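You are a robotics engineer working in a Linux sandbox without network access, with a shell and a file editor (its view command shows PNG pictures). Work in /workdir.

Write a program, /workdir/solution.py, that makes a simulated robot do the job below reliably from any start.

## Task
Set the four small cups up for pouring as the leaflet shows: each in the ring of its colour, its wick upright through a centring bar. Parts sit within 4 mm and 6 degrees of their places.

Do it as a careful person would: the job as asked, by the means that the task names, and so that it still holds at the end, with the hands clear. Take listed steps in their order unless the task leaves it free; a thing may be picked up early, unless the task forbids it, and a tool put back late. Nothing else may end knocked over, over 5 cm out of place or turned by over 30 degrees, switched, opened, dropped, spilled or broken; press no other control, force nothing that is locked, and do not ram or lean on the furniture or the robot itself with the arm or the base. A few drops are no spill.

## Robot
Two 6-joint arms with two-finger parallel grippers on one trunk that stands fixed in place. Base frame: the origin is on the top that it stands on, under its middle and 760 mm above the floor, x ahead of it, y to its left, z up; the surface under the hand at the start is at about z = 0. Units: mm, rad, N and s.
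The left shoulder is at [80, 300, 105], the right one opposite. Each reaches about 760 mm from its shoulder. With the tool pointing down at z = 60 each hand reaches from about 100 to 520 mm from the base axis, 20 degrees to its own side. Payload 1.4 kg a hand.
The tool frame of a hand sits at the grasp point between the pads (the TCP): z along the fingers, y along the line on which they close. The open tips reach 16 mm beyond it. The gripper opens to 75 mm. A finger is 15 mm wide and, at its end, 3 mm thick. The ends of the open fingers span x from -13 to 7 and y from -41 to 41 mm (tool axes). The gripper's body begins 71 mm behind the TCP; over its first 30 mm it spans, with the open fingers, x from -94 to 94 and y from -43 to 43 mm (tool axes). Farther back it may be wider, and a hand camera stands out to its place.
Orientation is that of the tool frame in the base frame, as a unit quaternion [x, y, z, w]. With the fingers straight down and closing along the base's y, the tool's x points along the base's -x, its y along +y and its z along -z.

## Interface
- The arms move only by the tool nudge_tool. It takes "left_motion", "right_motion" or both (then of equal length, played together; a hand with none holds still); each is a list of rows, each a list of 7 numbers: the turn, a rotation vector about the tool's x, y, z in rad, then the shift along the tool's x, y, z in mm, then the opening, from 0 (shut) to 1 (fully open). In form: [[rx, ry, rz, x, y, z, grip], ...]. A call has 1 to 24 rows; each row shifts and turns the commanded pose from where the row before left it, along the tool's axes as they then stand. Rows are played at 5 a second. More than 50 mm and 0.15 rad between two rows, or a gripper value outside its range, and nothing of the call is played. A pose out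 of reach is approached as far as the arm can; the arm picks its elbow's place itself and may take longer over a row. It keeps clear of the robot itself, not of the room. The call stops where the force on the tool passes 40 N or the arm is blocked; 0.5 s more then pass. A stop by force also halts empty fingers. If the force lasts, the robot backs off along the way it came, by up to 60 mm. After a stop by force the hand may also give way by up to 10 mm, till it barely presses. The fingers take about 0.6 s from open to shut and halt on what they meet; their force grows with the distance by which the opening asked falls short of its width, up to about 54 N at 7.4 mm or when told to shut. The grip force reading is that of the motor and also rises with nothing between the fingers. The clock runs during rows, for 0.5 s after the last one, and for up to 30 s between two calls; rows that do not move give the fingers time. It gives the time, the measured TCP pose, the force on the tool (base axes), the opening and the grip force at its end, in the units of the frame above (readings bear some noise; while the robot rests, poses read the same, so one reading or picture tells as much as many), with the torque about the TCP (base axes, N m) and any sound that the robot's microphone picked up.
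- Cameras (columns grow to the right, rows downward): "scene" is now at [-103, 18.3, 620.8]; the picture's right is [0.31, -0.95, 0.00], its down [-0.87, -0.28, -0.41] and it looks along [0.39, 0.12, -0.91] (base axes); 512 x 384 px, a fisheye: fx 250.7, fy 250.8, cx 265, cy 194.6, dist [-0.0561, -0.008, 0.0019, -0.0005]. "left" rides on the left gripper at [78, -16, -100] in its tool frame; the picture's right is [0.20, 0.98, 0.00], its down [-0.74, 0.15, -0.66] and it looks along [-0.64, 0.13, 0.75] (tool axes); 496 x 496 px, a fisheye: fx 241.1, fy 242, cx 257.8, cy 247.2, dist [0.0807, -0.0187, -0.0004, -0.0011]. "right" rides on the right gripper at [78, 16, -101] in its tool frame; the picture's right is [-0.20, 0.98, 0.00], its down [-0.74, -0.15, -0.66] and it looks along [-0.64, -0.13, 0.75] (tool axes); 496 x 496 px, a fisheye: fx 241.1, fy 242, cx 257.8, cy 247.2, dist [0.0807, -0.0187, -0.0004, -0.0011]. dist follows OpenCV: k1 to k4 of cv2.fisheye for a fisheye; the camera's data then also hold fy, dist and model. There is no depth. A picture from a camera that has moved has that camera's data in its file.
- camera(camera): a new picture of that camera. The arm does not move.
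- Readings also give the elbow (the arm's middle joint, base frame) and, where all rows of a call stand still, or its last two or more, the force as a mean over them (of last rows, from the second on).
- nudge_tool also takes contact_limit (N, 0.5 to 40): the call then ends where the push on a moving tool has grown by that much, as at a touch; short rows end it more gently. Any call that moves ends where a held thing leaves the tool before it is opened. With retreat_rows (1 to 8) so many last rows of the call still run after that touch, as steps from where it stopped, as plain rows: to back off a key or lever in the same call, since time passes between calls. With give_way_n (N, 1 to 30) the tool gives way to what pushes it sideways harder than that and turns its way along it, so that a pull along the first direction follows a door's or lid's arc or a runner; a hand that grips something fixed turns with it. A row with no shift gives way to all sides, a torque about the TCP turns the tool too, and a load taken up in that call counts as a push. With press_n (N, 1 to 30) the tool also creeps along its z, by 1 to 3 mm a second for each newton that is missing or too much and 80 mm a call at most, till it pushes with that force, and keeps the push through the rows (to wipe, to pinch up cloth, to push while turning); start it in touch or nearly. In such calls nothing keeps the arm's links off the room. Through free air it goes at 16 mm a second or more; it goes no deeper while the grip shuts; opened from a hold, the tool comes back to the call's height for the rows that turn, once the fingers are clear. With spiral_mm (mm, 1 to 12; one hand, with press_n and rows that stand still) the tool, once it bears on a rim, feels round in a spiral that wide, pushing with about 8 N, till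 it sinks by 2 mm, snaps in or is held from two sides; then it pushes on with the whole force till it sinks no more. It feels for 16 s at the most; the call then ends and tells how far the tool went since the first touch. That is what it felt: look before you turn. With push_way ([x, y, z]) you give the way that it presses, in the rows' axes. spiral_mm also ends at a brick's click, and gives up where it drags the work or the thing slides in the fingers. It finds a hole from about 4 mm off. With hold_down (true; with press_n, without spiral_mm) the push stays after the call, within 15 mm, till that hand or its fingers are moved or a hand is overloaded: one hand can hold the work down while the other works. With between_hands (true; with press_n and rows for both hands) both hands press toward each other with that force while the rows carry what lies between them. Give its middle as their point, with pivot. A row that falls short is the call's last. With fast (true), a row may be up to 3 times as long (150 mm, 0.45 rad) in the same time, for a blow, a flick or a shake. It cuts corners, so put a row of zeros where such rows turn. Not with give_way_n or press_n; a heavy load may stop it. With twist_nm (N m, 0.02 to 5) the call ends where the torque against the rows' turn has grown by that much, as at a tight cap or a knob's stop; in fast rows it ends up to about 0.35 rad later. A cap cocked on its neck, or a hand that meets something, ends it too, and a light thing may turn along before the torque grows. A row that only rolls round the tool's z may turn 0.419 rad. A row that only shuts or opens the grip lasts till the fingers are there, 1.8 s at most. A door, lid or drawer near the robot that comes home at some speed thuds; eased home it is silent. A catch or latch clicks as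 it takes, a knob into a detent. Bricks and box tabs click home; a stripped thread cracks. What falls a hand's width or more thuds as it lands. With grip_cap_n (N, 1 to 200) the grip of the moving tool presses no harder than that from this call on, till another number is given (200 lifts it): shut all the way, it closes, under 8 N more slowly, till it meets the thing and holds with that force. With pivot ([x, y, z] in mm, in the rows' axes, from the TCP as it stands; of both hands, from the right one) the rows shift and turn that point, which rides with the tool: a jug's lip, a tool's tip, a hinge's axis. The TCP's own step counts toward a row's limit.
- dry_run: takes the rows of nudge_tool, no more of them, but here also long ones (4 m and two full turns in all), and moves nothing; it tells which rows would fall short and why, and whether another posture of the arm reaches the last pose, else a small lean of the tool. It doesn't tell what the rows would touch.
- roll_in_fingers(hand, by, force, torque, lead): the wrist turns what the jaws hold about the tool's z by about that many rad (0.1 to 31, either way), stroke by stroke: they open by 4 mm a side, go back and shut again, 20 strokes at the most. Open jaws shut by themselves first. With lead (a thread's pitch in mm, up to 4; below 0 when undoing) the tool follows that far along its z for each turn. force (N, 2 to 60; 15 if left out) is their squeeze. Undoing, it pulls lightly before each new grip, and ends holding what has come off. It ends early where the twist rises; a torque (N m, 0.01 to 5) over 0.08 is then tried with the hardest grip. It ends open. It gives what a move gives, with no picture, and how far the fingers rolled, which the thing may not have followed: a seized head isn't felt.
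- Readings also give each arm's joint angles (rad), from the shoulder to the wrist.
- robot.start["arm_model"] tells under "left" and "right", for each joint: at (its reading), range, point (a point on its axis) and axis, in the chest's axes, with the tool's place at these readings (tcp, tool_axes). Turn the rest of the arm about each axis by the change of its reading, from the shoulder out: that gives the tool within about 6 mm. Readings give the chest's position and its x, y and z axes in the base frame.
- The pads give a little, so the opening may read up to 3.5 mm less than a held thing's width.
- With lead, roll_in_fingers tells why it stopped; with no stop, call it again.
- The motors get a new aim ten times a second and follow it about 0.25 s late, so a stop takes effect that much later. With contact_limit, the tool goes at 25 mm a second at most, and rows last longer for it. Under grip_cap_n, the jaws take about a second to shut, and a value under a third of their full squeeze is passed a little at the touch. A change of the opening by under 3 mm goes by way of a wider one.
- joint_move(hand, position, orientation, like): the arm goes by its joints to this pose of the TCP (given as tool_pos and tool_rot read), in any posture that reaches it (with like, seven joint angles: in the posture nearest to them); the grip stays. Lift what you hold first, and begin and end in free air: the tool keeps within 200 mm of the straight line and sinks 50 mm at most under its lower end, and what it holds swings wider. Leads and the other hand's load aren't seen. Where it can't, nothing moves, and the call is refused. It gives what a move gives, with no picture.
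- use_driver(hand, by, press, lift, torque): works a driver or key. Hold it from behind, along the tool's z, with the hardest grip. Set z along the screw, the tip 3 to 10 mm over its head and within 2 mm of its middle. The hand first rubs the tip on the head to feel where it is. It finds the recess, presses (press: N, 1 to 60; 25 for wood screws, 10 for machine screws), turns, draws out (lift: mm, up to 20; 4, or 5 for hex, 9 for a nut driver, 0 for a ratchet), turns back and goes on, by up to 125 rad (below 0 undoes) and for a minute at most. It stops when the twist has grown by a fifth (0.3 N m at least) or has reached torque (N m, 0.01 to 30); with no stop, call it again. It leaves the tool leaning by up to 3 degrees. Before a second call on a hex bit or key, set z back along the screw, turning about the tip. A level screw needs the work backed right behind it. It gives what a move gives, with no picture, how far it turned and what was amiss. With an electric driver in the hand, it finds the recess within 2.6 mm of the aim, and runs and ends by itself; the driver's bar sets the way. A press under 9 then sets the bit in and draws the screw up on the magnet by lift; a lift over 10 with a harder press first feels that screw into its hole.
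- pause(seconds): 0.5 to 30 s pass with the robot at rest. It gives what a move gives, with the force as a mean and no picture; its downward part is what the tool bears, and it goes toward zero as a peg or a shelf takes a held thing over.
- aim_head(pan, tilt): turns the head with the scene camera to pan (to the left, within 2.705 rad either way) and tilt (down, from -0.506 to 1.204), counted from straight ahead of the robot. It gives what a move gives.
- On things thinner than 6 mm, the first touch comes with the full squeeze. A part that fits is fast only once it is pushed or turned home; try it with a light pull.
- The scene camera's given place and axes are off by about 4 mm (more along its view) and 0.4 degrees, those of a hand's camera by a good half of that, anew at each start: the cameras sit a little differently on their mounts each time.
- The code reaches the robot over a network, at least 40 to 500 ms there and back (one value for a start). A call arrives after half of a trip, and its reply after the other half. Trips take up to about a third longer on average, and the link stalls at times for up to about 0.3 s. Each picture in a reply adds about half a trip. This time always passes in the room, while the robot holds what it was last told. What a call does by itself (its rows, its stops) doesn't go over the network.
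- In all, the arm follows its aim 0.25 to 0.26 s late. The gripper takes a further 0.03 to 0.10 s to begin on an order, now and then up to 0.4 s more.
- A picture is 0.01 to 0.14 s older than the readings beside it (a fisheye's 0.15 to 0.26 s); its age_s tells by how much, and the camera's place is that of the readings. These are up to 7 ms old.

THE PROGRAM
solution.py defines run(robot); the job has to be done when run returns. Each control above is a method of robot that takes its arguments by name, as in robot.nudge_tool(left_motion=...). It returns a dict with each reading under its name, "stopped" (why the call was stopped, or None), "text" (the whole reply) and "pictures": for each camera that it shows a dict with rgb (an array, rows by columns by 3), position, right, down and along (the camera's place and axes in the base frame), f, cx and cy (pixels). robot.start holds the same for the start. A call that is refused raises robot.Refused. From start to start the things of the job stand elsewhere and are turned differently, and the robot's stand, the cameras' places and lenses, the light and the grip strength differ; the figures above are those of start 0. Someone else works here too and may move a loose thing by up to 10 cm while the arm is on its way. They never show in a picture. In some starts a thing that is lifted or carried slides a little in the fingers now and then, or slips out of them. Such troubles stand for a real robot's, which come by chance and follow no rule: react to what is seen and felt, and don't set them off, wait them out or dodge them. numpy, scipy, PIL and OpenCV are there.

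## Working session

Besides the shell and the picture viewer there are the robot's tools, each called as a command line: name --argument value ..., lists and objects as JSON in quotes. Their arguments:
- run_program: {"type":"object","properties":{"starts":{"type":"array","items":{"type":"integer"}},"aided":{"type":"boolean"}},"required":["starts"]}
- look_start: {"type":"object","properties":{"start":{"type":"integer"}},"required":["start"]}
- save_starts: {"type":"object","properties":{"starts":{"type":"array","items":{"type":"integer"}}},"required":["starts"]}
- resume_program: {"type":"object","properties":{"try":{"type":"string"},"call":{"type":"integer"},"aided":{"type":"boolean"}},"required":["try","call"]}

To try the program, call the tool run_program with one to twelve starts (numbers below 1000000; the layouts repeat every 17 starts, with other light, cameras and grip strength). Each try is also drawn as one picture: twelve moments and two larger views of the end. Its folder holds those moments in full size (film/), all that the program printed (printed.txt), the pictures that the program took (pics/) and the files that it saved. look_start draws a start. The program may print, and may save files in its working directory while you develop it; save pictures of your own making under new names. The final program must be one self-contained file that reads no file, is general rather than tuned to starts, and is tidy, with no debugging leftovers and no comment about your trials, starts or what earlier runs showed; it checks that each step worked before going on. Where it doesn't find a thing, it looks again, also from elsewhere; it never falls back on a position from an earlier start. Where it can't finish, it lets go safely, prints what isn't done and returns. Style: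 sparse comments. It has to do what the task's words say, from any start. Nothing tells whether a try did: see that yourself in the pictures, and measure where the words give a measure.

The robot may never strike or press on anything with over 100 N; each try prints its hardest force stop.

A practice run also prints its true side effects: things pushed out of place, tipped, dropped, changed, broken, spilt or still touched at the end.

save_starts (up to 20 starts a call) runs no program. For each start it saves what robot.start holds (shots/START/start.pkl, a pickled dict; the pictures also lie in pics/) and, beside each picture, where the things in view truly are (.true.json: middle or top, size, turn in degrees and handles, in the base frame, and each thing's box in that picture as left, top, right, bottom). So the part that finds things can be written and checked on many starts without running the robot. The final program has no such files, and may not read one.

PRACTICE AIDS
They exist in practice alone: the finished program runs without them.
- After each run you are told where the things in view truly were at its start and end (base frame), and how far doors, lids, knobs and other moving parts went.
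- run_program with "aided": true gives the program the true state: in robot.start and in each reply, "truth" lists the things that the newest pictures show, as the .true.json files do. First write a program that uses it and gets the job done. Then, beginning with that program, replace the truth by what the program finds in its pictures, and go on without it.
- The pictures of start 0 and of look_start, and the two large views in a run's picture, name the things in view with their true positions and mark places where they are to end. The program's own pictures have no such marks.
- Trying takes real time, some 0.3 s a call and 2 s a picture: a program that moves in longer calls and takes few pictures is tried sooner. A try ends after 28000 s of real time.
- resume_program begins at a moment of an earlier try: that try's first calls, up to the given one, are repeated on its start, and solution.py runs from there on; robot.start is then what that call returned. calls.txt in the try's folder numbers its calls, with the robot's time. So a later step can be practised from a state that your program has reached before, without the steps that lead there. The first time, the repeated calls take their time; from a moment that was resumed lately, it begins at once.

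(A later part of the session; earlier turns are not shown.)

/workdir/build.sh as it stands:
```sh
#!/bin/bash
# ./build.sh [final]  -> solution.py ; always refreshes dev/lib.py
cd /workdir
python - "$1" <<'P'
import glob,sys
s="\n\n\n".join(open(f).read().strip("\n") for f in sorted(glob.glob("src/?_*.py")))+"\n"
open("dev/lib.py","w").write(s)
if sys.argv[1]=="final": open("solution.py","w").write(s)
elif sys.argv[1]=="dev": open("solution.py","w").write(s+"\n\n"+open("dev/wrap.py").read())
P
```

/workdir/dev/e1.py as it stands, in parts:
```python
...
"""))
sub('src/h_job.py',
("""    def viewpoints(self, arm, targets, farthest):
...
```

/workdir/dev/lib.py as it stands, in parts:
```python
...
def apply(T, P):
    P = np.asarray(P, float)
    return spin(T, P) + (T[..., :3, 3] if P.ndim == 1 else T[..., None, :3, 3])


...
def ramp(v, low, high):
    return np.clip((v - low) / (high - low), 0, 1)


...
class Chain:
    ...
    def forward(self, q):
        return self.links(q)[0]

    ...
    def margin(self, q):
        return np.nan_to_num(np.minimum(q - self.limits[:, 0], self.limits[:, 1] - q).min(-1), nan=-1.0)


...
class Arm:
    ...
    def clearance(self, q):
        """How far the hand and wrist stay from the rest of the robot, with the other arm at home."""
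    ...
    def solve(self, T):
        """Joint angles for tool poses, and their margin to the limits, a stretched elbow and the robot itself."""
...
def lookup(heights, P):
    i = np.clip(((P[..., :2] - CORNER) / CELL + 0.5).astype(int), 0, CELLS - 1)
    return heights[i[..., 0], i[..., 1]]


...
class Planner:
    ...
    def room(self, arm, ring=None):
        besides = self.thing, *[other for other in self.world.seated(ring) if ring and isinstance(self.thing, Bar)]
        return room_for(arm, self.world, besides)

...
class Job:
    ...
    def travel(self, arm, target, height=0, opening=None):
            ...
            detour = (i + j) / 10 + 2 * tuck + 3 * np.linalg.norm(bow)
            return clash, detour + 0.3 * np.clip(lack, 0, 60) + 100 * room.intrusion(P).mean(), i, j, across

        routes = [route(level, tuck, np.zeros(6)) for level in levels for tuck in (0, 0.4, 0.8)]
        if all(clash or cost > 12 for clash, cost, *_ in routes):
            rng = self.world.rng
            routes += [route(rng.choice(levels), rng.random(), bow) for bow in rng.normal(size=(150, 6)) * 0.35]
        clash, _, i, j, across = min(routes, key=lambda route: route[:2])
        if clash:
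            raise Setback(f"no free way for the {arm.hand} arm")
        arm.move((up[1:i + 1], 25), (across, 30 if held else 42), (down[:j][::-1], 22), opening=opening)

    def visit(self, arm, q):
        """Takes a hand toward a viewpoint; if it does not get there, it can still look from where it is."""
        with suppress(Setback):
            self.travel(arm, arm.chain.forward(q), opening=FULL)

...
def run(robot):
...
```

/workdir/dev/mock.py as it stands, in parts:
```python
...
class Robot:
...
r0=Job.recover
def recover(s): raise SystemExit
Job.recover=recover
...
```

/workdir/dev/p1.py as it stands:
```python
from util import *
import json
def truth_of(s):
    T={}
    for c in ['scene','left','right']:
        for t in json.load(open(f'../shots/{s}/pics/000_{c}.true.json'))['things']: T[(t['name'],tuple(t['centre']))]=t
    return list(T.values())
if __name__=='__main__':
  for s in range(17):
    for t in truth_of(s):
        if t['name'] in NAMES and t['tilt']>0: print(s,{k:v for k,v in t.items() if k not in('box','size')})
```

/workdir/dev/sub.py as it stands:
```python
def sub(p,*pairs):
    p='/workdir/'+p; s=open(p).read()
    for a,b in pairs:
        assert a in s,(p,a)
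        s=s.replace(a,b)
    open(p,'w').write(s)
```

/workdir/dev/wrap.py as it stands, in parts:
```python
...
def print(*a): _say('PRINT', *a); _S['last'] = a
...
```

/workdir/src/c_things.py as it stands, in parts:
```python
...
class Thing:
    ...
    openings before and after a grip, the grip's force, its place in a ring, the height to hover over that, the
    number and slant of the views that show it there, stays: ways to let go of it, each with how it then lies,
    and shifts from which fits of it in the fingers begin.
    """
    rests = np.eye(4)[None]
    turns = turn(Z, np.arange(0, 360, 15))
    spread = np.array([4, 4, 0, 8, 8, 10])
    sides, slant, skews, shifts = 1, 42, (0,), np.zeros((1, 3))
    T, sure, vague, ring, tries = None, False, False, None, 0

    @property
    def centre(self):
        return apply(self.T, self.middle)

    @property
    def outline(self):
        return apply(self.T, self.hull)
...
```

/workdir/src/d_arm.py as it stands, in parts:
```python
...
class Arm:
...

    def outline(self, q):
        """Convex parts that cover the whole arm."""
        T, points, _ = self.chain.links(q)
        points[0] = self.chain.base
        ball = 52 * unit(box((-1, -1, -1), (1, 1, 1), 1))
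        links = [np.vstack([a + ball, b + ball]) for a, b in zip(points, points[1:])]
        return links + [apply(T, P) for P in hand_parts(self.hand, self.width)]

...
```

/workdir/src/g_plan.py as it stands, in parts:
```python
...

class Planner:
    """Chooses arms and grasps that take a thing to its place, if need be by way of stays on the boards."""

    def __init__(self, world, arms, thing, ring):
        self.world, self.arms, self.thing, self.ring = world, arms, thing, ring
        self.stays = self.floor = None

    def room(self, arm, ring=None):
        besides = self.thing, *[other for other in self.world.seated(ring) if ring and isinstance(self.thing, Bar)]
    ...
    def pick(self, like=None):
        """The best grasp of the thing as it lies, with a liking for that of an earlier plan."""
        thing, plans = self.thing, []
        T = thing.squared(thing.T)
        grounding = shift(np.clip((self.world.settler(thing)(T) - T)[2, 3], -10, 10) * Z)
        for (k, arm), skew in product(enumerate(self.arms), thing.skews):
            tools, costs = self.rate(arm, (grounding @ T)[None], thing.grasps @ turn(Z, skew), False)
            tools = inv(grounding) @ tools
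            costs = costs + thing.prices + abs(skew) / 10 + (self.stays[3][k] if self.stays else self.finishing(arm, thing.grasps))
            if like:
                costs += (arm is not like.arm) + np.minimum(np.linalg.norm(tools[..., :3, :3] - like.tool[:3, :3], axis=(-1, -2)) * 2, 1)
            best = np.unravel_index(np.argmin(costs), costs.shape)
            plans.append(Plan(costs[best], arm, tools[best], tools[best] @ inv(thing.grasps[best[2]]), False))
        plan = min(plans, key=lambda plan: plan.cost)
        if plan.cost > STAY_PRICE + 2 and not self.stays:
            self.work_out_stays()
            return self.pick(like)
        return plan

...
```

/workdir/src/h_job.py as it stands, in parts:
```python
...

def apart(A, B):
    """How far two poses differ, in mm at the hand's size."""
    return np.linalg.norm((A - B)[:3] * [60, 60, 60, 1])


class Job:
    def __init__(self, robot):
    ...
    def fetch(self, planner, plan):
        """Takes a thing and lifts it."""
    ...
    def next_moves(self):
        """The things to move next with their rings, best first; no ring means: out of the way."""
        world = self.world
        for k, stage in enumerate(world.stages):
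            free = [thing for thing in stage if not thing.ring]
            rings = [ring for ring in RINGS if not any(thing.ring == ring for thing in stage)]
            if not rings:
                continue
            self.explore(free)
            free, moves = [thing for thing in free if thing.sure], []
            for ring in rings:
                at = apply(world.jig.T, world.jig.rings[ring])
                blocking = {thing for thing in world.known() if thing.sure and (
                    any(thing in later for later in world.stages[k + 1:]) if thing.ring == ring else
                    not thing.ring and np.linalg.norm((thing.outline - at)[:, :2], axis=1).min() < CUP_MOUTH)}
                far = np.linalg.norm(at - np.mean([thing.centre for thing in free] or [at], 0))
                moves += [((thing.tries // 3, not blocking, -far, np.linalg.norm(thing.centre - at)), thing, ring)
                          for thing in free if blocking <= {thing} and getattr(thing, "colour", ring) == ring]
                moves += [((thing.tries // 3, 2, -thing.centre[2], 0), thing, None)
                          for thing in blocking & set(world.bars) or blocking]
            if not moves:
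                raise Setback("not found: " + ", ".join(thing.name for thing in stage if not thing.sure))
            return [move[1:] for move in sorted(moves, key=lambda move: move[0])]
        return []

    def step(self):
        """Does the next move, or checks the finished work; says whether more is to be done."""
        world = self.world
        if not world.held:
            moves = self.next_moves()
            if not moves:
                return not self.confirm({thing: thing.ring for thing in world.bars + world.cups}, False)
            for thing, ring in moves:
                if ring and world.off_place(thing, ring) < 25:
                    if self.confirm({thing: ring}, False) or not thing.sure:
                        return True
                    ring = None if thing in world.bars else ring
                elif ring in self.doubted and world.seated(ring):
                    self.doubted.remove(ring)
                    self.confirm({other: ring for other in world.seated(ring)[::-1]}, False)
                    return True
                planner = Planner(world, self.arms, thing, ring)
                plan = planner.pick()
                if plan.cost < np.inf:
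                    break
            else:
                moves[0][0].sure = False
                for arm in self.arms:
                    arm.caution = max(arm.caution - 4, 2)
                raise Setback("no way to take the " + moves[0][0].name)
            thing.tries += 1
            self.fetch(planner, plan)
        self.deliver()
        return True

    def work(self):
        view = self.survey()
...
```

```bash
cd /workdir/dev; cat > x52.py <<'E'
import mock,sys,inspect,textwrap,lib
from mock import *
src=textwrap.dedent(inspect.getsource(Job.travel)).replace('''    if clash:
''','''    if clash:
        T=arm.chain.forward(across); P=apply(T,points)
        print('\\n now',now[:3,3],'goal',goal[:3,3],len(up),len(down),height,i,j,'\\n room',(lookup(room.near,P)-P[...,2]).max(1).round(),'\\n margin',(arm.solve(T)[1]*100).round(),'\\n',arm.chain.margin(across)*100,arm.clearance(across),np.degrees(across[[0,-1]]))
''')
exec(src,lib.__dict__); Job.travel=lib.travel
mock.N=13; r=Robot(13); run(r)
E
time python x52.py 2>&1 | tail -22
```

```text
 viewpoints left 291 [1.58 0.91 0.75 0.45 1.47 3.36]
 viewpoints right 422 [1.01 1.32 1.36 0.85 1.55 3.77]
 blue c->bl tilt  0 c 0.0 l [183. 445.  56.] r190 lean0 j6 90 j7 -4 m0.21 => FINAL c0.0 l [243.  49.  57.] r311 lean0 j6 90 j7 -2 m0.39
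 pink c->pi tilt 80 c 6.0 l [505. 439.  27.] r466 lean18 j6 85 j7 -15 m0.62 => stay tilt83 c5.8 l [249. 460.  36.] r248 lean15 j6 104 j7 95 m0.37
 pink c->pi tilt 83 c 2.3 l [248. 461.  39.] r247 lean46 j6 51 j7 53 m0.41 => FINAL c0.8 l [160.  90.  55.] r233 lean37 j6 73 j7 -24 m0.12
 orange->or tilt  0 c 0.1 l [298. 330.  56.] r240 lean7 j6 90 j7 2 m0.55 => FINAL c0.0 l [284. 133.  57.] r279 lean7 j6 90 j7 -4 m0.56
 green ->gr tilt 19 c 6.3 l [162. 295.  52.] r102 lean30 j6 76 j7 7 m-0.00 => 
 now [283.67 132.67 128.  ] goal [167.47 294.38  91.45] 24 1 99.01709846051551 1 0 
 room [-93. -47. -43. -40. -38. -40. -48. -59. -72. -69. -67. -66. -66. -71. -69. -68. -66. -68. -73.  -1.  -0.   0.   2.   5.   5.] 
 margin [24. 23. 23. 22. 21. 20. 20. 19. 18. 17. 16. 16. 15. 14. 13. 13. 12. 11. 10. 10.  9.  8.  7.  6.  6.] 
 [28.2  27.43 26.66 25.89 25.12 24.35 23.58 22.8  22.03 21.26 20.49 19.72 18.95 18.18 17.4  16.63 15.86 15.09 14.32 13.55 12.77 12.   11.23 10.46  9.69] [88.59 85.04 81.49 77.95 74.44 70.96 67.52 64.13 60.8  57.53 54.33 51.22 48.19 45.25 42.43 39.71 37.11 34.63 32.28 30.07 28.   26.07 24.29 22.67 15.58] [[ 37.13   4.28  96.4   71.84  89.52  -3.85]
 [-23.22  -3.53 127.73  82.45  75.48   8.05]]
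no free way for the left arm
real	1m51.440s
user	1m42.938s
sys	0m8.176s
```

```bash
cd /workdir/dev; python - <<'E'
from sub import sub
sub('src/c_things.py',('T, sure, vague, ring, tries = None, False, False, None, 0','T, sure, vague, ring, tries = None, False, False, None, ()'))
sub('src/d_arm.py',('''    def outline(self, q):''','''    def dare(self):
        """For lack of a way, lets the hand come a little nearer to the rest of the robot."""
        self.caution = max(self.caution - 4, 2)

    def outline(self, q):'''))
sub('src/g_plan.py',('with a liking for that of an earlier plan."""','with a liking for that of an earlier plan and none for failed ones."""'),
('''            if like:
                costs += (arm is not like.arm)''','''            for tried in thing.tries:
                costs += 2 * ramp(-apart(tools, tried), -40, -10)
            if like:
                costs += (arm is not like.arm)'''),
('''class Planner:''','''def apart(A, B):
    """How far two poses differ, in mm at the hand's size."""
    return np.linalg.norm((A - B)[..., :3, :] * [60, 60, 60, 1], axis=(-1, -2))


class Planner:'''))
sub('src/h_job.py',('''def apart(A, B):
    """How far two poses differ, in mm at the hand's size."""
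    return np.linalg.norm((A - B)[:3] * [60, 60, 60, 1])


''',''),
('''        if clash:
''','''        if clash:
            arm.dare()
'''),
('arm.caution = max(arm.caution - 4, 2)','arm.dare()'),
('((thing.tries // 3, not blocking','((len(thing.tries) // 3, not blocking'),
('((thing.tries // 3, 2,','((len(thing.tries) // 3, 2,'),
('''            thing.tries += 1
            self.fetch(planner, plan)
''','''            try:
                self.fetch(planner, plan)
            finally:
                thing.tries += (plan.tool,)
'''))
E
grep -n "tries" ../src/*.py | grep -v "^../src/b_view"; cd ..; ./build.sh dev; cd dev; sed -i 's/^def recover(s): raise SystemExit/def recover(s):\n    s.n=getattr(s,"n",0)+1\n    if s.n>6: raise SystemExit\n    r0(s)/' mock.py; time python mock.py 13 2>&1 | tail -32
```

```text
../src/c_things.py:24:    T, sure, vague, ring, tries = None, False, False, None, ()
../src/f_world.py:129:        others = [other for other in self.known(thing) if other.sure or other is self.jig and not thing.tries]
../src/f_world.py:150:        tries = about(T[:3, 3], pose(np.radians(x[:, 3:]), x[:, :3])) @ T
../src/f_world.py:151:        return climb(thing, views, tries, np.array([2, 2, 0.5, 1, 1, 2]), self.rng, keep=10, rounds=5)[0][0]
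../src/g_plan.py:63:            for tried in thing.tries:
../src/h_job.py:389:                moves += [((len(thing.tries) // 3, not blocking, -far, np.linalg.norm(thing.centre - at)), thing, ring)
../src/h_job.py:391:                moves += [((len(thing.tries) // 3, 2, -thing.centre[2], 0), thing, None)
../src/h_job.py:426:                thing.tries += (plan.tool,)
== 13
 viewpoints left 291 [1.58 0.91 0.75 0.45 1.47 3.36]
 viewpoints right 422 [1.01 1.32 1.36 0.85 1.55 3.77]
 blue c->bl tilt  0 c 0.0 l [183. 445.  56.] r190 lean0 j6 90 j7 -4 m0.21 => FINAL c0.0 l [243.  49.  57.] r311 lean0 j6 90 j7 -2 m0.39
 pink c->pi tilt 80 c 6.0 l [505. 439.  27.] r466 lean18 j6 85 j7 -15 m0.62 => stay tilt83 c5.8 l [249. 460.  36.] r248 lean15 j6 104 j7 95 m0.37
 pink c->pi tilt 83 c 2.3 l [248. 461.  39.] r247 lean46 j6 51 j7 53 m0.41 => FINAL c0.8 l [160.  90.  55.] r233 lean37 j6 73 j7 -24 m0.12
 orange->or tilt  0 c 0.1 l [298. 330.  56.] r240 lean7 j6 90 j7 2 m0.55 => FINAL c0.0 l [284. 133.  57.] r279 lean7 j6 90 j7 -4 m0.56
 green ->gr tilt 19 c 6.3 l [162. 295.  52.] r102 lean30 j6 76 j7 7 m-0.00 => no free way for the left arm
 green ->gr tilt 19 c 4.1 l [153. 290.  53.] r94 lean34 j6 87 j7 5 m0.01 => FINAL c2.2 l [201. 170.  59.] r191 lean53 j6 46 j7 47 m0.37
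 wick  ->gr tilt  0 c 0.7 l [ 220. -196.   90.] r522 lean25 j6 89 j7 -3 m0.43 => FINAL c0.5 l [200. 173.  95.] r189 lean25 j6 98 j7 18 m0.24
      views [(43, 162, 195), (61, -114, 262)]
 wick  ->pi tilt  0 c 0.3 r [ 281. -198.   90.] r243 lean10 j6 89 j7 -5 m0.47 => FINAL c0.3 r [160.  88.  95.] r401 lean10 j6 89 j7 -3 m0.32
      views [(32, -111, 207), (62, -48, 243)]
 wick  ->or tilt  0 c 0.5 r [ 339. -198.   90.] r297 lean20 j6 92 j7 5 m0.66 => FINAL c0.3 r [285. 130.  95.] r485 lean20 j6 89 j7 -2 m0.38
      views [(40, -124, 198), (63, -56, 276)]
 wick  ->bl tilt  0 c 0.3 r [ 401. -198.   90.] r356 lean10 j6 90 j7 2 m0.42 => FINAL c0.3 r [245.  47.  95.] r393 lean10 j6 90 j7 -2 m0.34
      views [(32, -126, 207), (61, -61, 271)]
 bar   ->gr tilt  0 c 0.8 r [436. -77.  29.] r437 lean25 j6 66 j7 -69 m0.52 => FINAL c0.2 r [205. 180.  88.] r501 lean25 j6 94 j7 9 m0.51
 bar   ->or tilt  0 c 0.4 r [ 505. -145.   20.] r471 lean20 j6 77 j7 -39 m0.61 => FINAL c0.1 r [290. 139.  88.] r495 lean20 j6 89 j7 -2 m0.37
 bar   ->pi tilt  0 c 4.9 l [  12. -154.   18.] r456 lean0 j6 90 j7 -92 m0.04 => FINAL c0.2 l [146.  59.  87.] r256 lean0 j6 90 j7 -39 m0.33
 bar   ->bl tilt  0 c 0.1 r [ 355. -239.   28.] r301 lean10 j6 93 j7 17 m0.71 => FINAL c0.0 r [249.  56.  88.] r403 lean10 j6 90 j7 -2 m0.35
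all cups, wicks and bars are in place
sim 554s calls 202 pics 87 cpu 151
real	2m31.989s
user	2m23.103s
sys	0m8.466s
```

```bash
cd /workdir; ./build.sh dev; grep -n "CHEAT =" solution.py; cp solution.py dev/sol020.py
```

```text
1836:CHEAT = False; MAXCALLS = 900
```

run_program --starts '[174,176,181,183,185,186,180,184,172,173,178,182]' --aided true

```text
start 174: the program ran to its end; ended at 1517 s after 581 calls; force stops 0; side effects: none; picture: runs/020_start174/film.png
truly, at the start (base frame, mm): pouring jig middle [241.0, -212.0, 14.0], turned -87.0 degrees; small casting cup middle [212.0, 12.0, 40.0], turned 38.0 degrees; short waxed wick middle [220.0, -498.0, 52.0], turned -90.0 degrees; wick centring bar middle [68.0, -514.0, 6.0], turned -56.0 degrees; small casting cup middle [244.0, 146.0, 40.0], turned 76.0 degrees; short waxed wick middle [280.0, -498.0, 52.0], turned -90.0 degrees; wick centring bar middle [174.0, -461.0, 13.0], turned 4.0 degrees; small casting cup middle [459.0, 78.0, 36.0], turned 29.0 degrees; short waxed wick middle [340.0, -498.0, 52.0], turned -90.0 degrees; wick centring bar middle [323.0, -554.0, 8.0], turned -7.0 degrees; small casting cup middle [407.0, 234.0, 26.0], turned -4.0 degrees; wick centring bar middle [494.0, -504.0, 6.0], turned -55.0 degrees; craft stick middle [382.0, 265.0, 1.0], turned -66.0 degrees; craft stick middle [337.0, 297.0, 1.0], turned -81.0 degrees; craft stick middle [312.0, 269.0, 1.0], turned -88.0 degrees; craft stick middle [297.0, 291.0, 1.0], turned -90.0 degrees
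truly, at the end (base frame, mm): pouring jig middle [241.0, -212.0, 14.0], turned -87.0 degrees; small casting cup middle [286.0, -163.0, 41.0], turned -3.0 degrees; short waxed wick middle [191.0, -169.0, 57.0], turned 9.0 degrees; wick centring bar middle [197.0, -262.0, 75.0], turned 94.0 degrees; small casting cup middle [292.0, -256.0, 41.0], turned 8.0 degrees; short waxed wick middle [285.0, -164.0, 57.0], turned -13.0 degrees; wick centring bar middle [192.0, -168.0, 75.0], turned 92.0 degrees; small casting cup middle [192.0, -168.0, 41.0], turned -43.0 degrees; short waxed wick middle [196.0, -262.0, 57.0], turned -61.0 degrees; wick centring bar middle [293.0, -256.0, 78.0], turned -84.0 degrees; small casting cup middle [197.0, -261.0, 41.0], turned 108.0 degrees; short waxed wick middle [291.0, -256.0, 57.0], turned -39.0 degrees; wick centring bar middle [285.0, -163.0, 75.0], turned 92.0 degrees; kitchen scale middle [50.0, 630.0, 9.0], turned -90.0 degrees; kitchen scale tare button middle [-36.0, 575.0, 19.0], slid to -0.0 (shut 0.0, open 2.0); sponge middle [25.0, -830.0, 16.0]
truly, parts that move: kitchen scale tare button slides from 0 (shut) to 2 (open) mm: -0 at the start, -0 to -0 on the way, -0 at the end; left hot plate heat dial turns from 210 (shut) to 0 (open) degrees: 210 at the start, 210 to 210 on the way, 210 at the end
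all cups, wicks and bars are in place

start 176: the program ran to its end; ended at 1057 s after 421 calls; force stops 0; side effects: none; picture: runs/020_start176/film.png
truly, at the start (base frame, mm): pouring jig middle [216.0, -165.0, 14.0], turned -84.0 degrees; small casting cup middle [427.0, 56.0, 40.0], turned 173.0 degrees; short waxed wick middle [216.0, -490.0, 52.0], turned -91.0 degrees; wick centring bar middle [27.0, -463.0, 6.0], turned 101.0 degrees; small casting cup middle [146.0, -7.0, 25.0], turned -82.0 degrees; short waxed wick middle [276.0, -492.0, 52.0], turned -91.0 degrees; wick centring bar middle [328.0, -412.0, 15.0], turned -13.0 degrees; small casting cup middle [264.0, 135.0, 40.0], turned 144.0 degrees; short waxed wick middle [336.0, -493.0, 52.0], turned -91.0 degrees; wick centring bar middle [510.0, -418.0, 6.0], turned 153.0 degrees; small casting cup middle [415.0, 147.0, 40.0], turned -77.0 degrees; wick centring bar middle [405.0, -415.0, 15.0], turned -82.0 degrees; craft stick middle [382.0, 265.0, 1.0], turned -66.0 degrees; craft stick middle [337.0, 297.0, 1.0], turned -81.0 degrees; craft stick middle [312.0, 269.0, 1.0], turned -88.0 degrees; craft stick middle [297.0, 291.0, 1.0], turned -90.0 degrees
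truly, at the end (base frame, mm): pouring jig middle [216.0, -165.0, 14.0], turned -84.0 degrees; small casting cup middle [259.0, -114.0, 41.0], turned 146.0 degrees; short waxed wick middle [163.0, -124.0, 57.0], turned 11.0 degrees; wick centring bar middle [175.0, -217.0, 75.0], turned -87.0 degrees; small casting cup middle [267.0, -207.0, 41.0], turned -172.0 degrees; short waxed wick middle [258.0, -115.0, 57.0], turned -15.0 degrees; wick centring bar middle [164.0, -123.0, 75.0], turned 95.0 degrees; small casting cup middle [165.0, -123.0, 41.0], turned 115.0 degrees; short waxed wick middle [173.0, -217.0, 57.0], turned -57.0 degrees; wick centring bar middle [266.0, -207.0, 75.0], turned -84.0 degrees; small casting cup middle [175.0, -217.0, 41.0], turned -125.0 degrees; short waxed wick middle [267.0, -207.0, 57.0], turned -47.0 degrees; wick centring bar middle [257.0, -114.0, 75.0], turned 94.0 degrees; kitchen scale tare button middle [-36.0, 575.0, 19.0], slid to -0.0 (shut 0.0, open 2.0); kitchen scale middle [50.0, 630.0, 9.0], turned -90.0 degrees; wick bar board middle [307.0, -435.0, 5.0], turned -91.0 degrees
truly, parts that move: kitchen scale tare button slides from 0 (shut) to 2 (open) mm: -0 at the start, -0 to -0 on the way, -0 at the end; left hot plate heat dial turns from 210 (shut) to 0 (open) degrees: 210 at the start, 210 to 210 on the way, 210 at the end
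all cups, wicks and bars are in place

start 181: the program ran to its end; ended at 1410 s after 508 calls; force stops 0; side effects: none; picture: runs/020_start181/film.png
truly, at the start (base frame, mm): pouring jig middle [247.0, 119.0, 14.0], turned -80.0 degrees; small casting cup middle [267.0, 293.0, 40.0], turned -85.0 degrees; short waxed wick middle [219.0, -196.0, 52.0], turned -87.0 degrees; wick centring bar middle [74.0, -117.0, 6.0], turned -88.0 degrees; small casting cup middle [193.0, 421.0, 40.0], turned 127.0 degrees; short waxed wick middle [278.0, -193.0, 52.0], turned -87.0 degrees; wick centring bar middle [273.0, -95.0, 15.0], turned -92.0 degrees; small casting cup middle [489.0, 363.0, 25.0], turned -91.0 degrees; short waxed wick middle [338.0, -189.0, 52.0], turned -87.0 degrees; wick centring bar middle [333.0, -91.0, 15.0], turned -85.0 degrees; small casting cup middle [367.0, 526.0, 25.0], turned 13.0 degrees; short waxed wick middle [398.0, -186.0, 52.0], turned -87.0 degrees; wick centring bar middle [414.0, -106.0, 15.0], turned 6.0 degrees; steel wax pitcher middle [413.0, -426.0, 48.0], turned 60.0 degrees; casting cup board middle [310.0, 370.0, 5.0], turned -90.0 degrees; left hot plate heat dial middle [523.0, -395.0, 43.0], turned to 210.0 degrees (shut 210.0, open 0.0)
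truly, at the end (base frame, mm): pouring jig middle [247.0, 119.0, 14.0], turned -80.0 degrees; small casting cup middle [285.0, 172.0, 41.0], turned -118.0 degrees; short waxed wick middle [192.0, 156.0, 57.0], turned -35.0 degrees; wick centring bar middle [208.0, 64.0, 75.0], turned -80.0 degrees; small casting cup middle [301.0, 80.0, 41.0], turned 30.0 degrees; wick centring bar middle [284.0, 173.0, 75.0], turned -79.0 degrees; small casting cup middle [193.0, 158.0, 41.0], turned -50.0 degrees; short waxed wick middle [209.0, 64.0, 57.0], turned -37.0 degrees; wick centring bar middle [191.0, 158.0, 75.0], turned -80.0 degrees; small casting cup middle [209.0, 64.0, 41.0], turned -80.0 degrees; short waxed wick middle [300.0, 78.0, 57.0], turned 14.0 degrees; wick centring bar middle [301.0, 80.0, 75.0], turned 99.0 degrees; sponge middle [25.0, -530.0, 16.0]; candle snuffer middle [58.0, -670.0, 15.0], turned 174.0 degrees; craft stick middle [270.0, 585.0, 1.0], turned -92.0 degrees; craft stick middle [282.0, 574.0, 1.0], turned -91.0 degrees
truly, parts that move: left hot plate heat dial turns from 210 (shut) to 0 (open) degrees: 210 at the start, 210 to 210 on the way, 210 at the end; kitchen scale tare button slides from 0 (shut) to 2 (open) mm: -0 at the start, -0 to -0 on the way, -0 at the end
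all cups, wicks and bars are in place

start 183: the program ran to its end; ended at 1557 s after 598 calls; force stops 0; side effects: none; picture: runs/020_start183/film.png
truly, at the start (base frame, mm): pouring jig middle [223.0, 109.0, 14.0], turned -116.0 degrees; small casting cup middle [301.0, 330.0, 40.0], turned 167.0 degrees; wick centring bar middle [44.0, -153.0, 6.0], turned 1.0 degrees; small casting cup middle [185.0, 447.0, 40.0], turned 28.0 degrees; short waxed wick middle [280.0, -198.0, 52.0], turned -90.0 degrees; wick centring bar middle [344.0, -238.0, 15.0], turned 174.0 degrees; small casting cup middle [161.0, 291.0, 36.0], turned 162.0 degrees; short waxed wick middle [340.0, -198.0, 52.0], turned -90.0 degrees; wick centring bar middle [437.0, -85.0, 15.0], turned -82.0 degrees; small casting cup middle [492.0, 439.0, 25.0], turned 100.0 degrees; short waxed wick middle [400.0, -198.0, 52.0], turned -90.0 degrees; wick centring bar middle [500.0, -153.0, 6.0], turned -121.0 degrees; steel wax pitcher middle [413.0, -426.0, 48.0], turned 60.0 degrees; casting cup board middle [310.0, 370.0, 5.0], turned -90.0 degrees; wick bar board middle [310.0, -140.0, 5.0], turned -90.0 degrees; wicking leaflet middle [589.0, 139.0, 133.0], turned -85.0 degrees
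truly, at the end (base frame, mm): pouring jig middle [223.0, 109.0, 14.0], turned -116.0 degrees; small casting cup middle [286.0, 130.0, 41.0], turned 139.0 degrees; short waxed wick middle [203.0, 171.0, 57.0], turned -18.0 degrees; wick centring bar middle [159.0, 88.0, 75.0], turned 64.0 degrees; small casting cup middle [245.0, 46.0, 41.0], turned -84.0 degrees; short waxed wick middle [159.0, 86.0, 57.0], turned -33.0 degrees; wick centring bar middle [245.0, 45.0, 77.0], turned -116.0 degrees; small casting cup middle [203.0, 172.0, 41.0], turned -132.0 degrees; short waxed wick middle [285.0, 129.0, 57.0], turned -24.0 degrees; wick centring bar middle [201.0, 172.0, 75.0], turned -116.0 degrees; small casting cup middle [160.0, 88.0, 41.0], turned 81.0 degrees; short waxed wick middle [244.0, 45.0, 57.0], turned -50.0 degrees; wick centring bar middle [286.0, 130.0, 75.0], turned -116.0 degrees; sponge middle [25.0, -530.0, 16.0]; candle snuffer middle [58.0, -670.0, 15.0], turned 174.0 degrees; trivet middle [250.0, -610.0, 9.0], turned -85.0 degrees
truly, parts that move: left hot plate heat dial turns from 210 (shut) to 0 (open) degrees: 210 at the start, 210 to 210 on the way, 210 at the end; kitchen scale tare button slides from 0 (shut) to 2 (open) mm: -0 at the start, -0 to -0 on the way, -0 at the end
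all cups, wicks and bars are in place

start 185: the program ran to its end; ended at 1277 s after 530 calls; force stops 0; side effects: none; picture: runs/020_start185/film.png
truly, at the start (base frame, mm): pouring jig middle [251.0, -151.0, 14.0], turned -89.0 degrees; small casting cup middle [143.0, 96.0, 25.0], turned -82.0 degrees; short waxed wick middle [218.0, -507.0, 52.0], turned -89.0 degrees; wick centring bar middle [96.0, -463.0, 6.0], turned -167.0 degrees; small casting cup middle [143.0, 1.0, 25.0], turned 85.0 degrees; short waxed wick middle [278.0, -505.0, 52.0], turned -89.0 degrees; wick centring bar middle [439.0, -450.0, 14.0], turned 0.0 degrees; small casting cup middle [406.0, 18.0, 40.0], turned -57.0 degrees; short waxed wick middle [338.0, -504.0, 52.0], turned -89.0 degrees; wick centring bar middle [356.0, -393.0, 15.0], turned 48.0 degrees; small casting cup middle [414.0, 147.0, 40.0], turned 174.0 degrees; short waxed wick middle [398.0, -503.0, 52.0], turned -89.0 degrees; wick centring bar middle [391.0, -258.0, 6.0], turned -86.0 degrees; craft stick middle [382.0, 265.0, 1.0], turned -66.0 degrees; craft stick middle [337.0, 297.0, 1.0], turned -81.0 degrees; craft stick middle [312.0, 269.0, 1.0], turned -88.0 degrees
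truly, at the end (base frame, mm): pouring jig middle [251.0, -151.0, 14.0], turned -89.0 degrees; small casting cup middle [297.0, -103.0, 41.0], turned -1.0 degrees; short waxed wick middle [204.0, -103.0, 57.0], turned 25.0 degrees; wick centring bar middle [206.0, -199.0, 75.0], turned -90.0 degrees; small casting cup middle [300.0, -198.0, 41.0], turned 47.0 degrees; short waxed wick middle [204.0, -199.0, 57.0], turned -109.0 degrees; wick centring bar middle [301.0, -198.0, 75.0], turned 95.0 degrees; small casting cup middle [204.0, -105.0, 41.0], turned -38.0 degrees; short waxed wick middle [298.0, -103.0, 57.0], turned -14.0 degrees; wick centring bar middle [297.0, -103.0, 75.0], turned 91.0 degrees; small casting cup middle [206.0, -199.0, 41.0], turned 126.0 degrees; short waxed wick middle [299.0, -198.0, 57.0], turned -17.0 degrees; wick centring bar middle [203.0, -104.0, 75.0], turned -86.0 degrees; kitchen scale middle [50.0, 630.0, 9.0], turned -90.0 degrees; kitchen scale tare button middle [-36.0, 575.0, 19.0], slid to -0.0 (shut 0.0, open 2.0); wick bar board middle [307.0, -447.0, 5.0], turned -89.0 degrees
truly, parts that move: kitchen scale tare button slides from 0 (shut) to 2 (open) mm: -0 at the start, -0 to -0 on the way, -0 at the end; left hot plate heat dial turns from 210 (shut) to 0 (open) degrees: 210 at the start, 210 to 210 on the way, 210 at the end
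all cups, wicks and bars are in place

start 186: the program ran to its end; ended at 2706 s after 700 calls; force stops 1, the hardest at 40 N; side effects: none; picture: runs/020_start186/film.png
truly, at the start (base frame, mm): pouring jig middle [226.0, -18.0, 14.0], turned -79.0 degrees; small casting cup middle [140.0, 161.0, 25.0], turned -93.0 degrees; short waxed wick middle [220.0, -348.0, 52.0], turned -90.0 degrees; wick centring bar middle [170.0, -249.0, 11.0], turned -114.0 degrees; small casting cup middle [139.0, 296.0, 25.0], turned -94.0 degrees; short waxed wick middle [280.0, -348.0, 52.0], turned -90.0 degrees; wick centring bar middle [408.0, -399.0, 11.0], turned -166.0 degrees; small casting cup middle [436.0, 177.0, 40.0], turned -95.0 degrees; short waxed wick middle [340.0, -348.0, 52.0], turned -90.0 degrees; wick centring bar middle [399.0, -243.0, 15.0], turned 52.0 degrees; small casting cup middle [333.0, 294.0, 40.0], turned -24.0 degrees; short waxed wick middle [400.0, -348.0, 52.0], turned -90.0 degrees; wick centring bar middle [460.0, -230.0, 6.0], turned -92.0 degrees; wick bar board middle [310.0, -290.0, 5.0], turned -90.0 degrees; casting cup board middle [323.0, 213.0, 5.0], turned -91.0 degrees; craft stick middle [382.0, 415.0, 1.0], turned -66.0 degrees
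truly, at the end (base frame, mm): pouring jig middle [226.0, -18.0, 14.0], turned -79.0 degrees; small casting cup middle [264.0, 37.0, 41.0], turned -4.0 degrees; wick centring bar middle [193.0, -71.0, 80.0], turned -77.0 degrees; small casting cup middle [281.0, -56.0, 41.0], turned 160.0 degrees; wick centring bar middle [264.0, 36.0, 75.0], turned -80.0 degrees; small casting cup middle [172.0, 20.0, 41.0], turned -141.0 degrees; wick centring bar middle [172.0, 20.0, 75.0], turned 102.0 degrees; small casting cup middle [189.0, -72.0, 41.0], turned -81.0 degrees; short waxed wick middle [283.0, -56.0, 57.0], turned -42.0 degrees; wick centring bar middle [460.0, -230.0, 6.0], turned -92.0 degrees; sponge middle [25.0, -680.0, 16.0]; kitchen scale tare button middle [-36.0, 725.0, 19.0], slid to -0.0 (shut 0.0, open 2.0); craft stick middle [270.0, 435.0, 1.0], turned -92.0 degrees; craft stick middle [282.0, 424.0, 1.0], turned -91.0 degrees; kitchen scale middle [50.0, 780.0, 9.0], turned -90.0 degrees; craft stick middle [297.0, 441.0, 1.0], turned -90.0 degrees
truly, parts that move: left hot plate heat dial turns from 210 (shut) to 0 (open) degrees: 210 at the start, 210 to 210 on the way, 210 at the end; kitchen scale tare button slides from 0 (shut) to 2 (open) mm: -0 at the start, -0 to -0 on the way, -0 at the end
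not in place: bar, bar

start 180: the program ran to its end; ended at 1458 s after 511 calls; force stops 0; side effects: none; picture: runs/020_start180/film.png
truly, at the start (base frame, mm): pouring jig middle [219.0, 129.0, 14.0], turned -105.0 degrees; small casting cup middle [252.0, 347.0, 40.0], turned 101.0 degrees; short waxed wick middle [220.0, -198.0, 52.0], turned -90.0 degrees; wick centring bar middle [189.0, -130.0, 15.0], turned 175.0 degrees; small casting cup middle [241.0, 461.0, 40.0], turned 21.0 degrees; short waxed wick middle [280.0, -198.0, 52.0], turned -90.0 degrees; wick centring bar middle [306.0, -127.0, 15.0], turned -95.0 degrees; small casting cup middle [393.0, 298.0, 40.0], turned 2.0 degrees; short waxed wick middle [340.0, -198.0, 52.0], turned -90.0 degrees; wick centring bar middle [385.0, -257.0, 8.0], turned 162.0 degrees; small casting cup middle [426.0, 456.0, 40.0], turned 15.0 degrees; short waxed wick middle [400.0, -198.0, 52.0], turned -90.0 degrees; wick centring bar middle [457.0, -53.0, 8.0], turned -86.0 degrees; steel wax pitcher middle [413.0, -426.0, 48.0], turned 60.0 degrees; casting cup board middle [309.0, 366.0, 5.0], turned -90.0 degrees; left hot plate heat dial middle [523.0, -395.0, 43.0], turned to 210.0 degrees (shut 210.0, open 0.0)
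truly, at the end (base frame, mm): pouring jig middle [219.0, 129.0, 14.0], turned -105.0 degrees; small casting cup middle [276.0, 162.0, 41.0], turned 83.0 degrees; short waxed wick middle [186.0, 186.0, 57.0], turned -39.0 degrees; wick centring bar middle [186.0, 185.0, 75.0], turned 73.0 degrees; small casting cup middle [252.0, 71.0, 41.0], turned -58.0 degrees; short waxed wick middle [275.0, 162.0, 57.0], turned -64.0 degrees; wick centring bar middle [162.0, 96.0, 75.0], turned -104.0 degrees; small casting cup middle [185.0, 185.0, 41.0], turned -79.0 degrees; short waxed wick middle [162.0, 95.0, 57.0], turned -38.0 degrees; wick centring bar middle [251.0, 72.0, 75.0], turned 75.0 degrees; small casting cup middle [162.0, 95.0, 41.0], turned -25.0 degrees; short waxed wick middle [253.0, 72.0, 57.0], turned -54.0 degrees; wick centring bar middle [277.0, 163.0, 78.0], turned -105.0 degrees; sponge middle [25.0, -530.0, 16.0]; candle snuffer middle [58.0, -670.0, 15.0], turned 174.0 degrees; trivet middle [250.0, -610.0, 9.0], turned -85.0 degrees
truly, parts that move: left hot plate heat dial turns from 210 (shut) to 0 (open) degrees: 210 at the start, 210 to 210 on the way, 210 at the end; kitchen scale tare button slides from 0 (shut) to 2 (open) mm: -0 at the start, -0 to -0 on the way, -0 at the end
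all cups, wicks and bars are in place

start 184: the program ran to its end; ended at 1091 s after 464 calls; force stops 0; side effects: none; picture: runs/020_start184/film.png
truly, at the start (base frame, mm): pouring jig middle [230.0, 107.0, 14.0], turned -106.0 degrees; small casting cup middle [237.0, 299.0, 40.0], turned 35.0 degrees; short waxed wick middle [221.0, -187.0, 52.0], turned -94.0 degrees; wick centring bar middle [43.0, -122.0, 6.0], turned 82.0 degrees; small casting cup middle [230.0, 429.0, 40.0], turned 78.0 degrees; short waxed wick middle [281.0, -191.0, 52.0], turned -94.0 degrees; wick centring bar middle [263.0, -83.0, 15.0], turned 142.0 degrees; small casting cup middle [493.0, 431.0, 25.0], turned -87.0 degrees; short waxed wick middle [341.0, -195.0, 52.0], turned -94.0 degrees; wick centring bar middle [437.0, -97.0, 15.0], turned 148.0 degrees; small casting cup middle [328.0, 519.0, 25.0], turned -6.0 degrees; short waxed wick middle [401.0, -198.0, 52.0], turned -94.0 degrees; wick centring bar middle [490.0, -224.0, 6.0], turned -4.0 degrees; steel wax pitcher middle [413.0, -426.0, 48.0], turned 60.0 degrees; casting cup board middle [307.0, 364.0, 5.0], turned -89.0 degrees; left hot plate heat dial middle [523.0, -395.0, 43.0], turned to 210.0 degrees (shut 210.0, open 0.0)
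truly, at the end (base frame, mm): pouring jig middle [230.0, 107.0, 14.0], turned -106.0 degrees; small casting cup middle [289.0, 140.0, 41.0], turned 10.0 degrees; short waxed wick middle [198.0, 164.0, 57.0], turned -50.0 degrees; wick centring bar middle [172.0, 74.0, 75.0], turned 76.0 degrees; small casting cup middle [263.0, 48.0, 41.0], turned -3.0 degrees; short waxed wick middle [289.0, 140.0, 57.0], turned -65.0 degrees; wick centring bar middle [197.0, 165.0, 75.0], turned 74.0 degrees; small casting cup middle [199.0, 165.0, 41.0], turned 166.0 degrees; short waxed wick middle [173.0, 76.0, 57.0], turned -45.0 degrees; wick centring bar middle [289.0, 139.0, 75.0], turned -107.0 degrees; small casting cup middle [172.0, 75.0, 41.0], turned -107.0 degrees; wick centring bar middle [264.0, 48.0, 75.0], turned 73.0 degrees; sponge middle [25.0, -530.0, 16.0]; candle snuffer middle [58.0, -670.0, 15.0], turned 174.0 degrees; trivet middle [250.0, -610.0, 9.0], turned -85.0 degrees; steel wax pitcher middle [399.0, -637.0, 48.0], turned 30.0 degrees
truly, parts that move: left hot plate heat dial turns from 210 (shut) to 0 (open) degrees: 210 at the start, 210 to 210 on the way, 210 at the end; kitchen scale tare button slides from 0 (shut) to 2 (open) mm: -0 at the start, -0 to -0 on the way, -0 at the end
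all cups, wicks and bars are in place

start 172: the program ran to its end; ended at 2669 s after 901 calls; force stops 0; side effects: wicking cup blue broken; picture: runs/020_start172/film.png
truly, at the start (base frame, mm): pouring jig middle [237.0, 119.0, 14.0], turned -96.0 degrees; small casting cup middle [173.0, 321.0, 40.0], turned -33.0 degrees; wick centring bar middle [65.0, -103.0, 6.0], turned 67.0 degrees; small casting cup middle [193.0, 444.0, 40.0], turned 110.0 degrees; short waxed wick middle [280.0, -198.0, 52.0], turned -90.0 degrees; wick centring bar middle [202.0, -79.0, 15.0], turned 18.0 degrees; small casting cup middle [329.0, 369.0, 40.0], turned -50.0 degrees; short waxed wick middle [340.0, -198.0, 52.0], turned -90.0 degrees; wick centring bar middle [506.0, -221.0, 6.0], turned -24.0 degrees; small casting cup middle [474.0, 455.0, 25.0], turned -85.0 degrees; short waxed wick middle [400.0, -198.0, 52.0], turned -90.0 degrees; wick centring bar middle [430.0, -141.0, 15.0], turned -21.0 degrees; steel wax pitcher middle [413.0, -426.0, 48.0], turned 60.0 degrees; casting cup board middle [296.0, 377.0, 5.0], turned -87.0 degrees; left hot plate heat dial middle [523.0, -395.0, 43.0], turned to 210.0 degrees (shut 210.0, open 0.0); wick bar board middle [310.0, -140.0, 5.0], turned -90.0 degrees
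truly, at the end (base frame, mm): pouring jig middle [237.0, 118.0, 14.0], turned -96.0 degrees; small casting cup middle [289.0, 161.0, 41.0], turned -109.0 degrees; short waxed wick middle [220.0, -198.0, 52.0], turned -90.0 degrees; wick centring bar middle [65.0, -103.0, 6.0], turned 67.0 degrees; small casting cup middle [275.0, 65.0, 41.0], turned -42.0 degrees; short waxed wick middle [280.0, -198.0, 52.0], turned -90.0 degrees; wick centring bar middle [203.0, -86.0, 15.0], turned 18.0 degrees; small casting cup middle [195.0, 170.0, 41.0], turned -121.0 degrees; short waxed wick middle [340.0, -198.0, 52.0], turned -90.0 degrees; small casting cup middle [186.0, 77.0, 41.0], turned 111.0 degrees; short waxed wick middle [400.0, -198.0, 52.0], turned -90.0 degrees; wick centring bar middle [430.0, -141.0, 15.0], turned -21.0 degrees; wick bar board middle [310.0, -140.0, 5.0], turned -90.0 degrees; craft stick middle [270.0, 585.0, 1.0], turned -92.0 degrees; craft stick middle [282.0, 574.0, 1.0], turned -91.0 degrees; craft stick middle [297.0, 591.0, 1.0], turned -90.0 degrees
truly, parts that move: left hot plate heat dial turns from 210 (shut) to 0 (open) degrees: 210 at the start, 210 to 210 on the way, 210 at the end; kitchen scale tare button slides from 0 (shut) to 2 (open) mm: -0 at the start, -0 to -0 on the way, -0 at the end

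RuntimeError: dev call limit

not found: blue cup

start 173: the program ran to its end; ended at 1001 s after 424 calls; force stops 0; side effects: none; picture: runs/020_start173/film.png
truly, at the start (base frame, mm): pouring jig middle [274.0, 117.0, 14.0], turned -92.0 degrees; small casting cup middle [382.0, 301.0, 40.0], turned 169.0 degrees; wick centring bar middle [182.0, -124.0, 12.0], turned -23.0 degrees; small casting cup middle [491.0, 379.0, 25.0], turned -26.0 degrees; short waxed wick middle [292.0, -178.0, 52.0], turned -88.0 degrees; wick centring bar middle [450.0, -229.0, 11.0], turned 61.0 degrees; small casting cup middle [183.0, 464.0, 40.0], turned -157.0 degrees; short waxed wick middle [352.0, -176.0, 52.0], turned -88.0 degrees; wick centring bar middle [373.0, -265.0, 6.0], turned 45.0 degrees; small casting cup middle [334.0, 411.0, 40.0], turned -110.0 degrees; short waxed wick middle [412.0, -175.0, 52.0], turned -88.0 degrees; wick centring bar middle [428.0, -108.0, 15.0], turned 67.0 degrees; steel wax pitcher middle [413.0, -426.0, 48.0], turned 60.0 degrees; casting cup board middle [305.0, 378.0, 5.0], turned -92.0 degrees; wick bar board middle [321.0, -119.0, 5.0], turned -88.0 degrees; wicking leaflet middle [584.0, 97.0, 133.0], turned -93.0 degrees
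truly, at the end (base frame, mm): pouring jig middle [274.0, 117.0, 14.0], turned -92.0 degrees; small casting cup middle [323.0, 163.0, 41.0], turned 114.0 degrees; short waxed wick middle [228.0, 165.0, 57.0], turned -46.0 degrees; wick centring bar middle [227.0, 166.0, 75.0], turned 88.0 degrees; small casting cup middle [320.0, 68.0, 41.0], turned 120.0 degrees; short waxed wick middle [229.0, 71.0, 57.0], turned -65.0 degrees; wick centring bar middle [319.0, 68.0, 75.0], turned 87.0 degrees; small casting cup middle [229.0, 166.0, 41.0], turned 103.0 degrees; short waxed wick middle [322.0, 164.0, 57.0], turned -55.0 degrees; wick centring bar middle [228.0, 72.0, 75.0], turned 87.0 degrees; small casting cup middle [226.0, 72.0, 41.0], turned 162.0 degrees; wick centring bar middle [323.0, 163.0, 75.0], turned 89.0 degrees; sponge middle [25.0, -530.0, 16.0]; candle snuffer middle [58.0, -670.0, 15.0], turned 174.0 degrees; trivet middle [250.0, -610.0, 9.0], turned -85.0 degrees; craft stick middle [270.0, 585.0, 1.0], turned -92.0 degrees
truly, parts that move: left hot plate heat dial turns from 210 (shut) to 0 (open) degrees: 210 at the start, 210 to 210 on the way, 210 at the end; kitchen scale tare button slides from 0 (shut) to 2 (open) mm: -0 at the start, -0 to -0 on the way, -0 at the end
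all cups, wicks and bars are in place

start 178: the program ran to its end; ended at 1299 s after 479 calls; force stops 0; side effects: none; picture: runs/020_start178/film.png
truly, at the start (base frame, mm): pouring jig middle [249.0, 105.0, 14.0], turned -75.0 degrees; small casting cup middle [301.0, 317.0, 40.0], turned 163.0 degrees; short waxed wick middle [223.0, -241.0, 52.0], turned -85.0 degrees; wick centring bar middle [187.0, -174.0, 15.0], turned 82.0 degrees; small casting cup middle [174.0, 447.0, 40.0], turned 11.0 degrees; short waxed wick middle [282.0, -235.0, 52.0], turned -85.0 degrees; wick centring bar middle [308.0, -92.0, 15.0], turned -22.0 degrees; small casting cup middle [403.0, 349.0, 40.0], turned -13.0 degrees; short waxed wick middle [342.0, -230.0, 52.0], turned -85.0 degrees; wick centring bar middle [347.0, -153.0, 15.0], turned -158.0 degrees; small casting cup middle [408.0, 443.0, 40.0], turned -150.0 degrees; short waxed wick middle [402.0, -224.0, 52.0], turned -85.0 degrees; wick centring bar middle [468.0, -269.0, 6.0], turned 46.0 degrees; steel wax pitcher middle [413.0, -426.0, 48.0], turned 60.0 degrees; casting cup board middle [292.0, 382.0, 5.0], turned -91.0 degrees; wick bar board middle [307.0, -175.0, 5.0], turned -85.0 degrees
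truly, at the end (base frame, mm): pouring jig middle [249.0, 105.0, 14.0], turned -75.0 degrees; small casting cup middle [282.0, 162.0, 41.0], turned 116.0 degrees; short waxed wick middle [192.0, 138.0, 57.0], turned -6.0 degrees; wick centring bar middle [192.0, 137.0, 75.0], turned 104.0 degrees; small casting cup middle [307.0, 71.0, 41.0], turned -90.0 degrees; short waxed wick middle [281.0, 163.0, 57.0], turned -2.0 degrees; wick centring bar middle [282.0, 162.0, 75.0], turned -75.0 degrees; small casting cup middle [192.0, 138.0, 41.0], turned -98.0 degrees; short waxed wick middle [215.0, 47.0, 57.0], turned -66.0 degrees; wick centring bar middle [217.0, 48.0, 75.0], turned -76.0 degrees; small casting cup middle [216.0, 48.0, 41.0], turned 128.0 degrees; short waxed wick middle [305.0, 71.0, 57.0], turned -34.0 degrees; wick centring bar middle [307.0, 72.0, 75.0], turned 104.0 degrees; sponge middle [25.0, -530.0, 16.0]; candle snuffer middle [58.0, -670.0, 15.0], turned 174.0 degrees; trivet middle [250.0, -610.0, 9.0], turned -85.0 degrees
truly, parts that move: left hot plate heat dial turns from 210 (shut) to 0 (open) degrees: 210 at the start, 210 to 210 on the way, 210 at the end
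all cups, wicks and bars are in place

start 182: the program ran to its end; ended at 1072 s after 469 calls; force stops 0; side effects: none; picture: runs/020_start182/film.png
truly, at the start (base frame, mm): pouring jig middle [238.0, 94.0, 14.0], turned -77.0 degrees; small casting cup middle [235.0, 299.0, 40.0], turned -63.0 degrees; short waxed wick middle [220.0, -198.0, 52.0], turned -90.0 degrees; wick centring bar middle [190.0, -135.0, 15.0], turned 64.0 degrees; small casting cup middle [211.0, 462.0, 36.0], turned -65.0 degrees; short waxed wick middle [280.0, -198.0, 52.0], turned -90.0 degrees; wick centring bar middle [421.0, -68.0, 15.0], turned -66.0 degrees; small casting cup middle [403.0, 279.0, 40.0], turned 174.0 degrees; short waxed wick middle [340.0, -198.0, 52.0], turned -90.0 degrees; wick centring bar middle [505.0, -139.0, 6.0], turned -168.0 degrees; small casting cup middle [384.0, 388.0, 40.0], turned 28.0 degrees; short waxed wick middle [400.0, -198.0, 52.0], turned -90.0 degrees; wick centring bar middle [482.0, -240.0, 6.0], turned -58.0 degrees; steel wax pitcher middle [413.0, -426.0, 48.0], turned 60.0 degrees; casting cup board middle [311.0, 344.0, 5.0], turned -90.0 degrees; left hot plate heat dial middle [523.0, -395.0, 43.0], turned to 210.0 degrees (shut 210.0, open 0.0)
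truly, at the end (base frame, mm): pouring jig middle [238.0, 94.0, 14.0], turned -77.0 degrees; small casting cup middle [274.0, 150.0, 41.0], turned -116.0 degrees; short waxed wick middle [181.0, 127.0, 57.0], turned -33.0 degrees; wick centring bar middle [182.0, 128.0, 75.0], turned 105.0 degrees; small casting cup middle [295.0, 60.0, 41.0], turned 158.0 degrees; short waxed wick middle [273.0, 150.0, 57.0], turned -58.0 degrees; wick centring bar middle [202.0, 36.0, 75.0], turned -75.0 degrees; small casting cup middle [182.0, 128.0, 41.0], turned 146.0 degrees; short waxed wick middle [204.0, 36.0, 57.0], turned -44.0 degrees; wick centring bar middle [274.0, 152.0, 76.0], turned -75.0 degrees; small casting cup middle [203.0, 37.0, 41.0], turned -38.0 degrees; short waxed wick middle [295.0, 58.0, 57.0], turned -23.0 degrees; wick centring bar middle [296.0, 59.0, 75.0], turned 103.0 degrees; sponge middle [25.0, -530.0, 16.0]; candle snuffer middle [58.0, -670.0, 15.0], turned 174.0 degrees; trivet middle [250.0, -610.0, 9.0], turned -85.0 degrees
truly, parts that move: left hot plate heat dial turns from 210 (shut) to 0 (open) degrees: 210 at the start, 210 to 210 on the way, 210 at the end; kitchen scale tare button slides from 0 (shut) to 2 (open) mm: -0 at the start, -0 to -0 on the way, -0 at the end
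all cups, wicks and bars are in place
```

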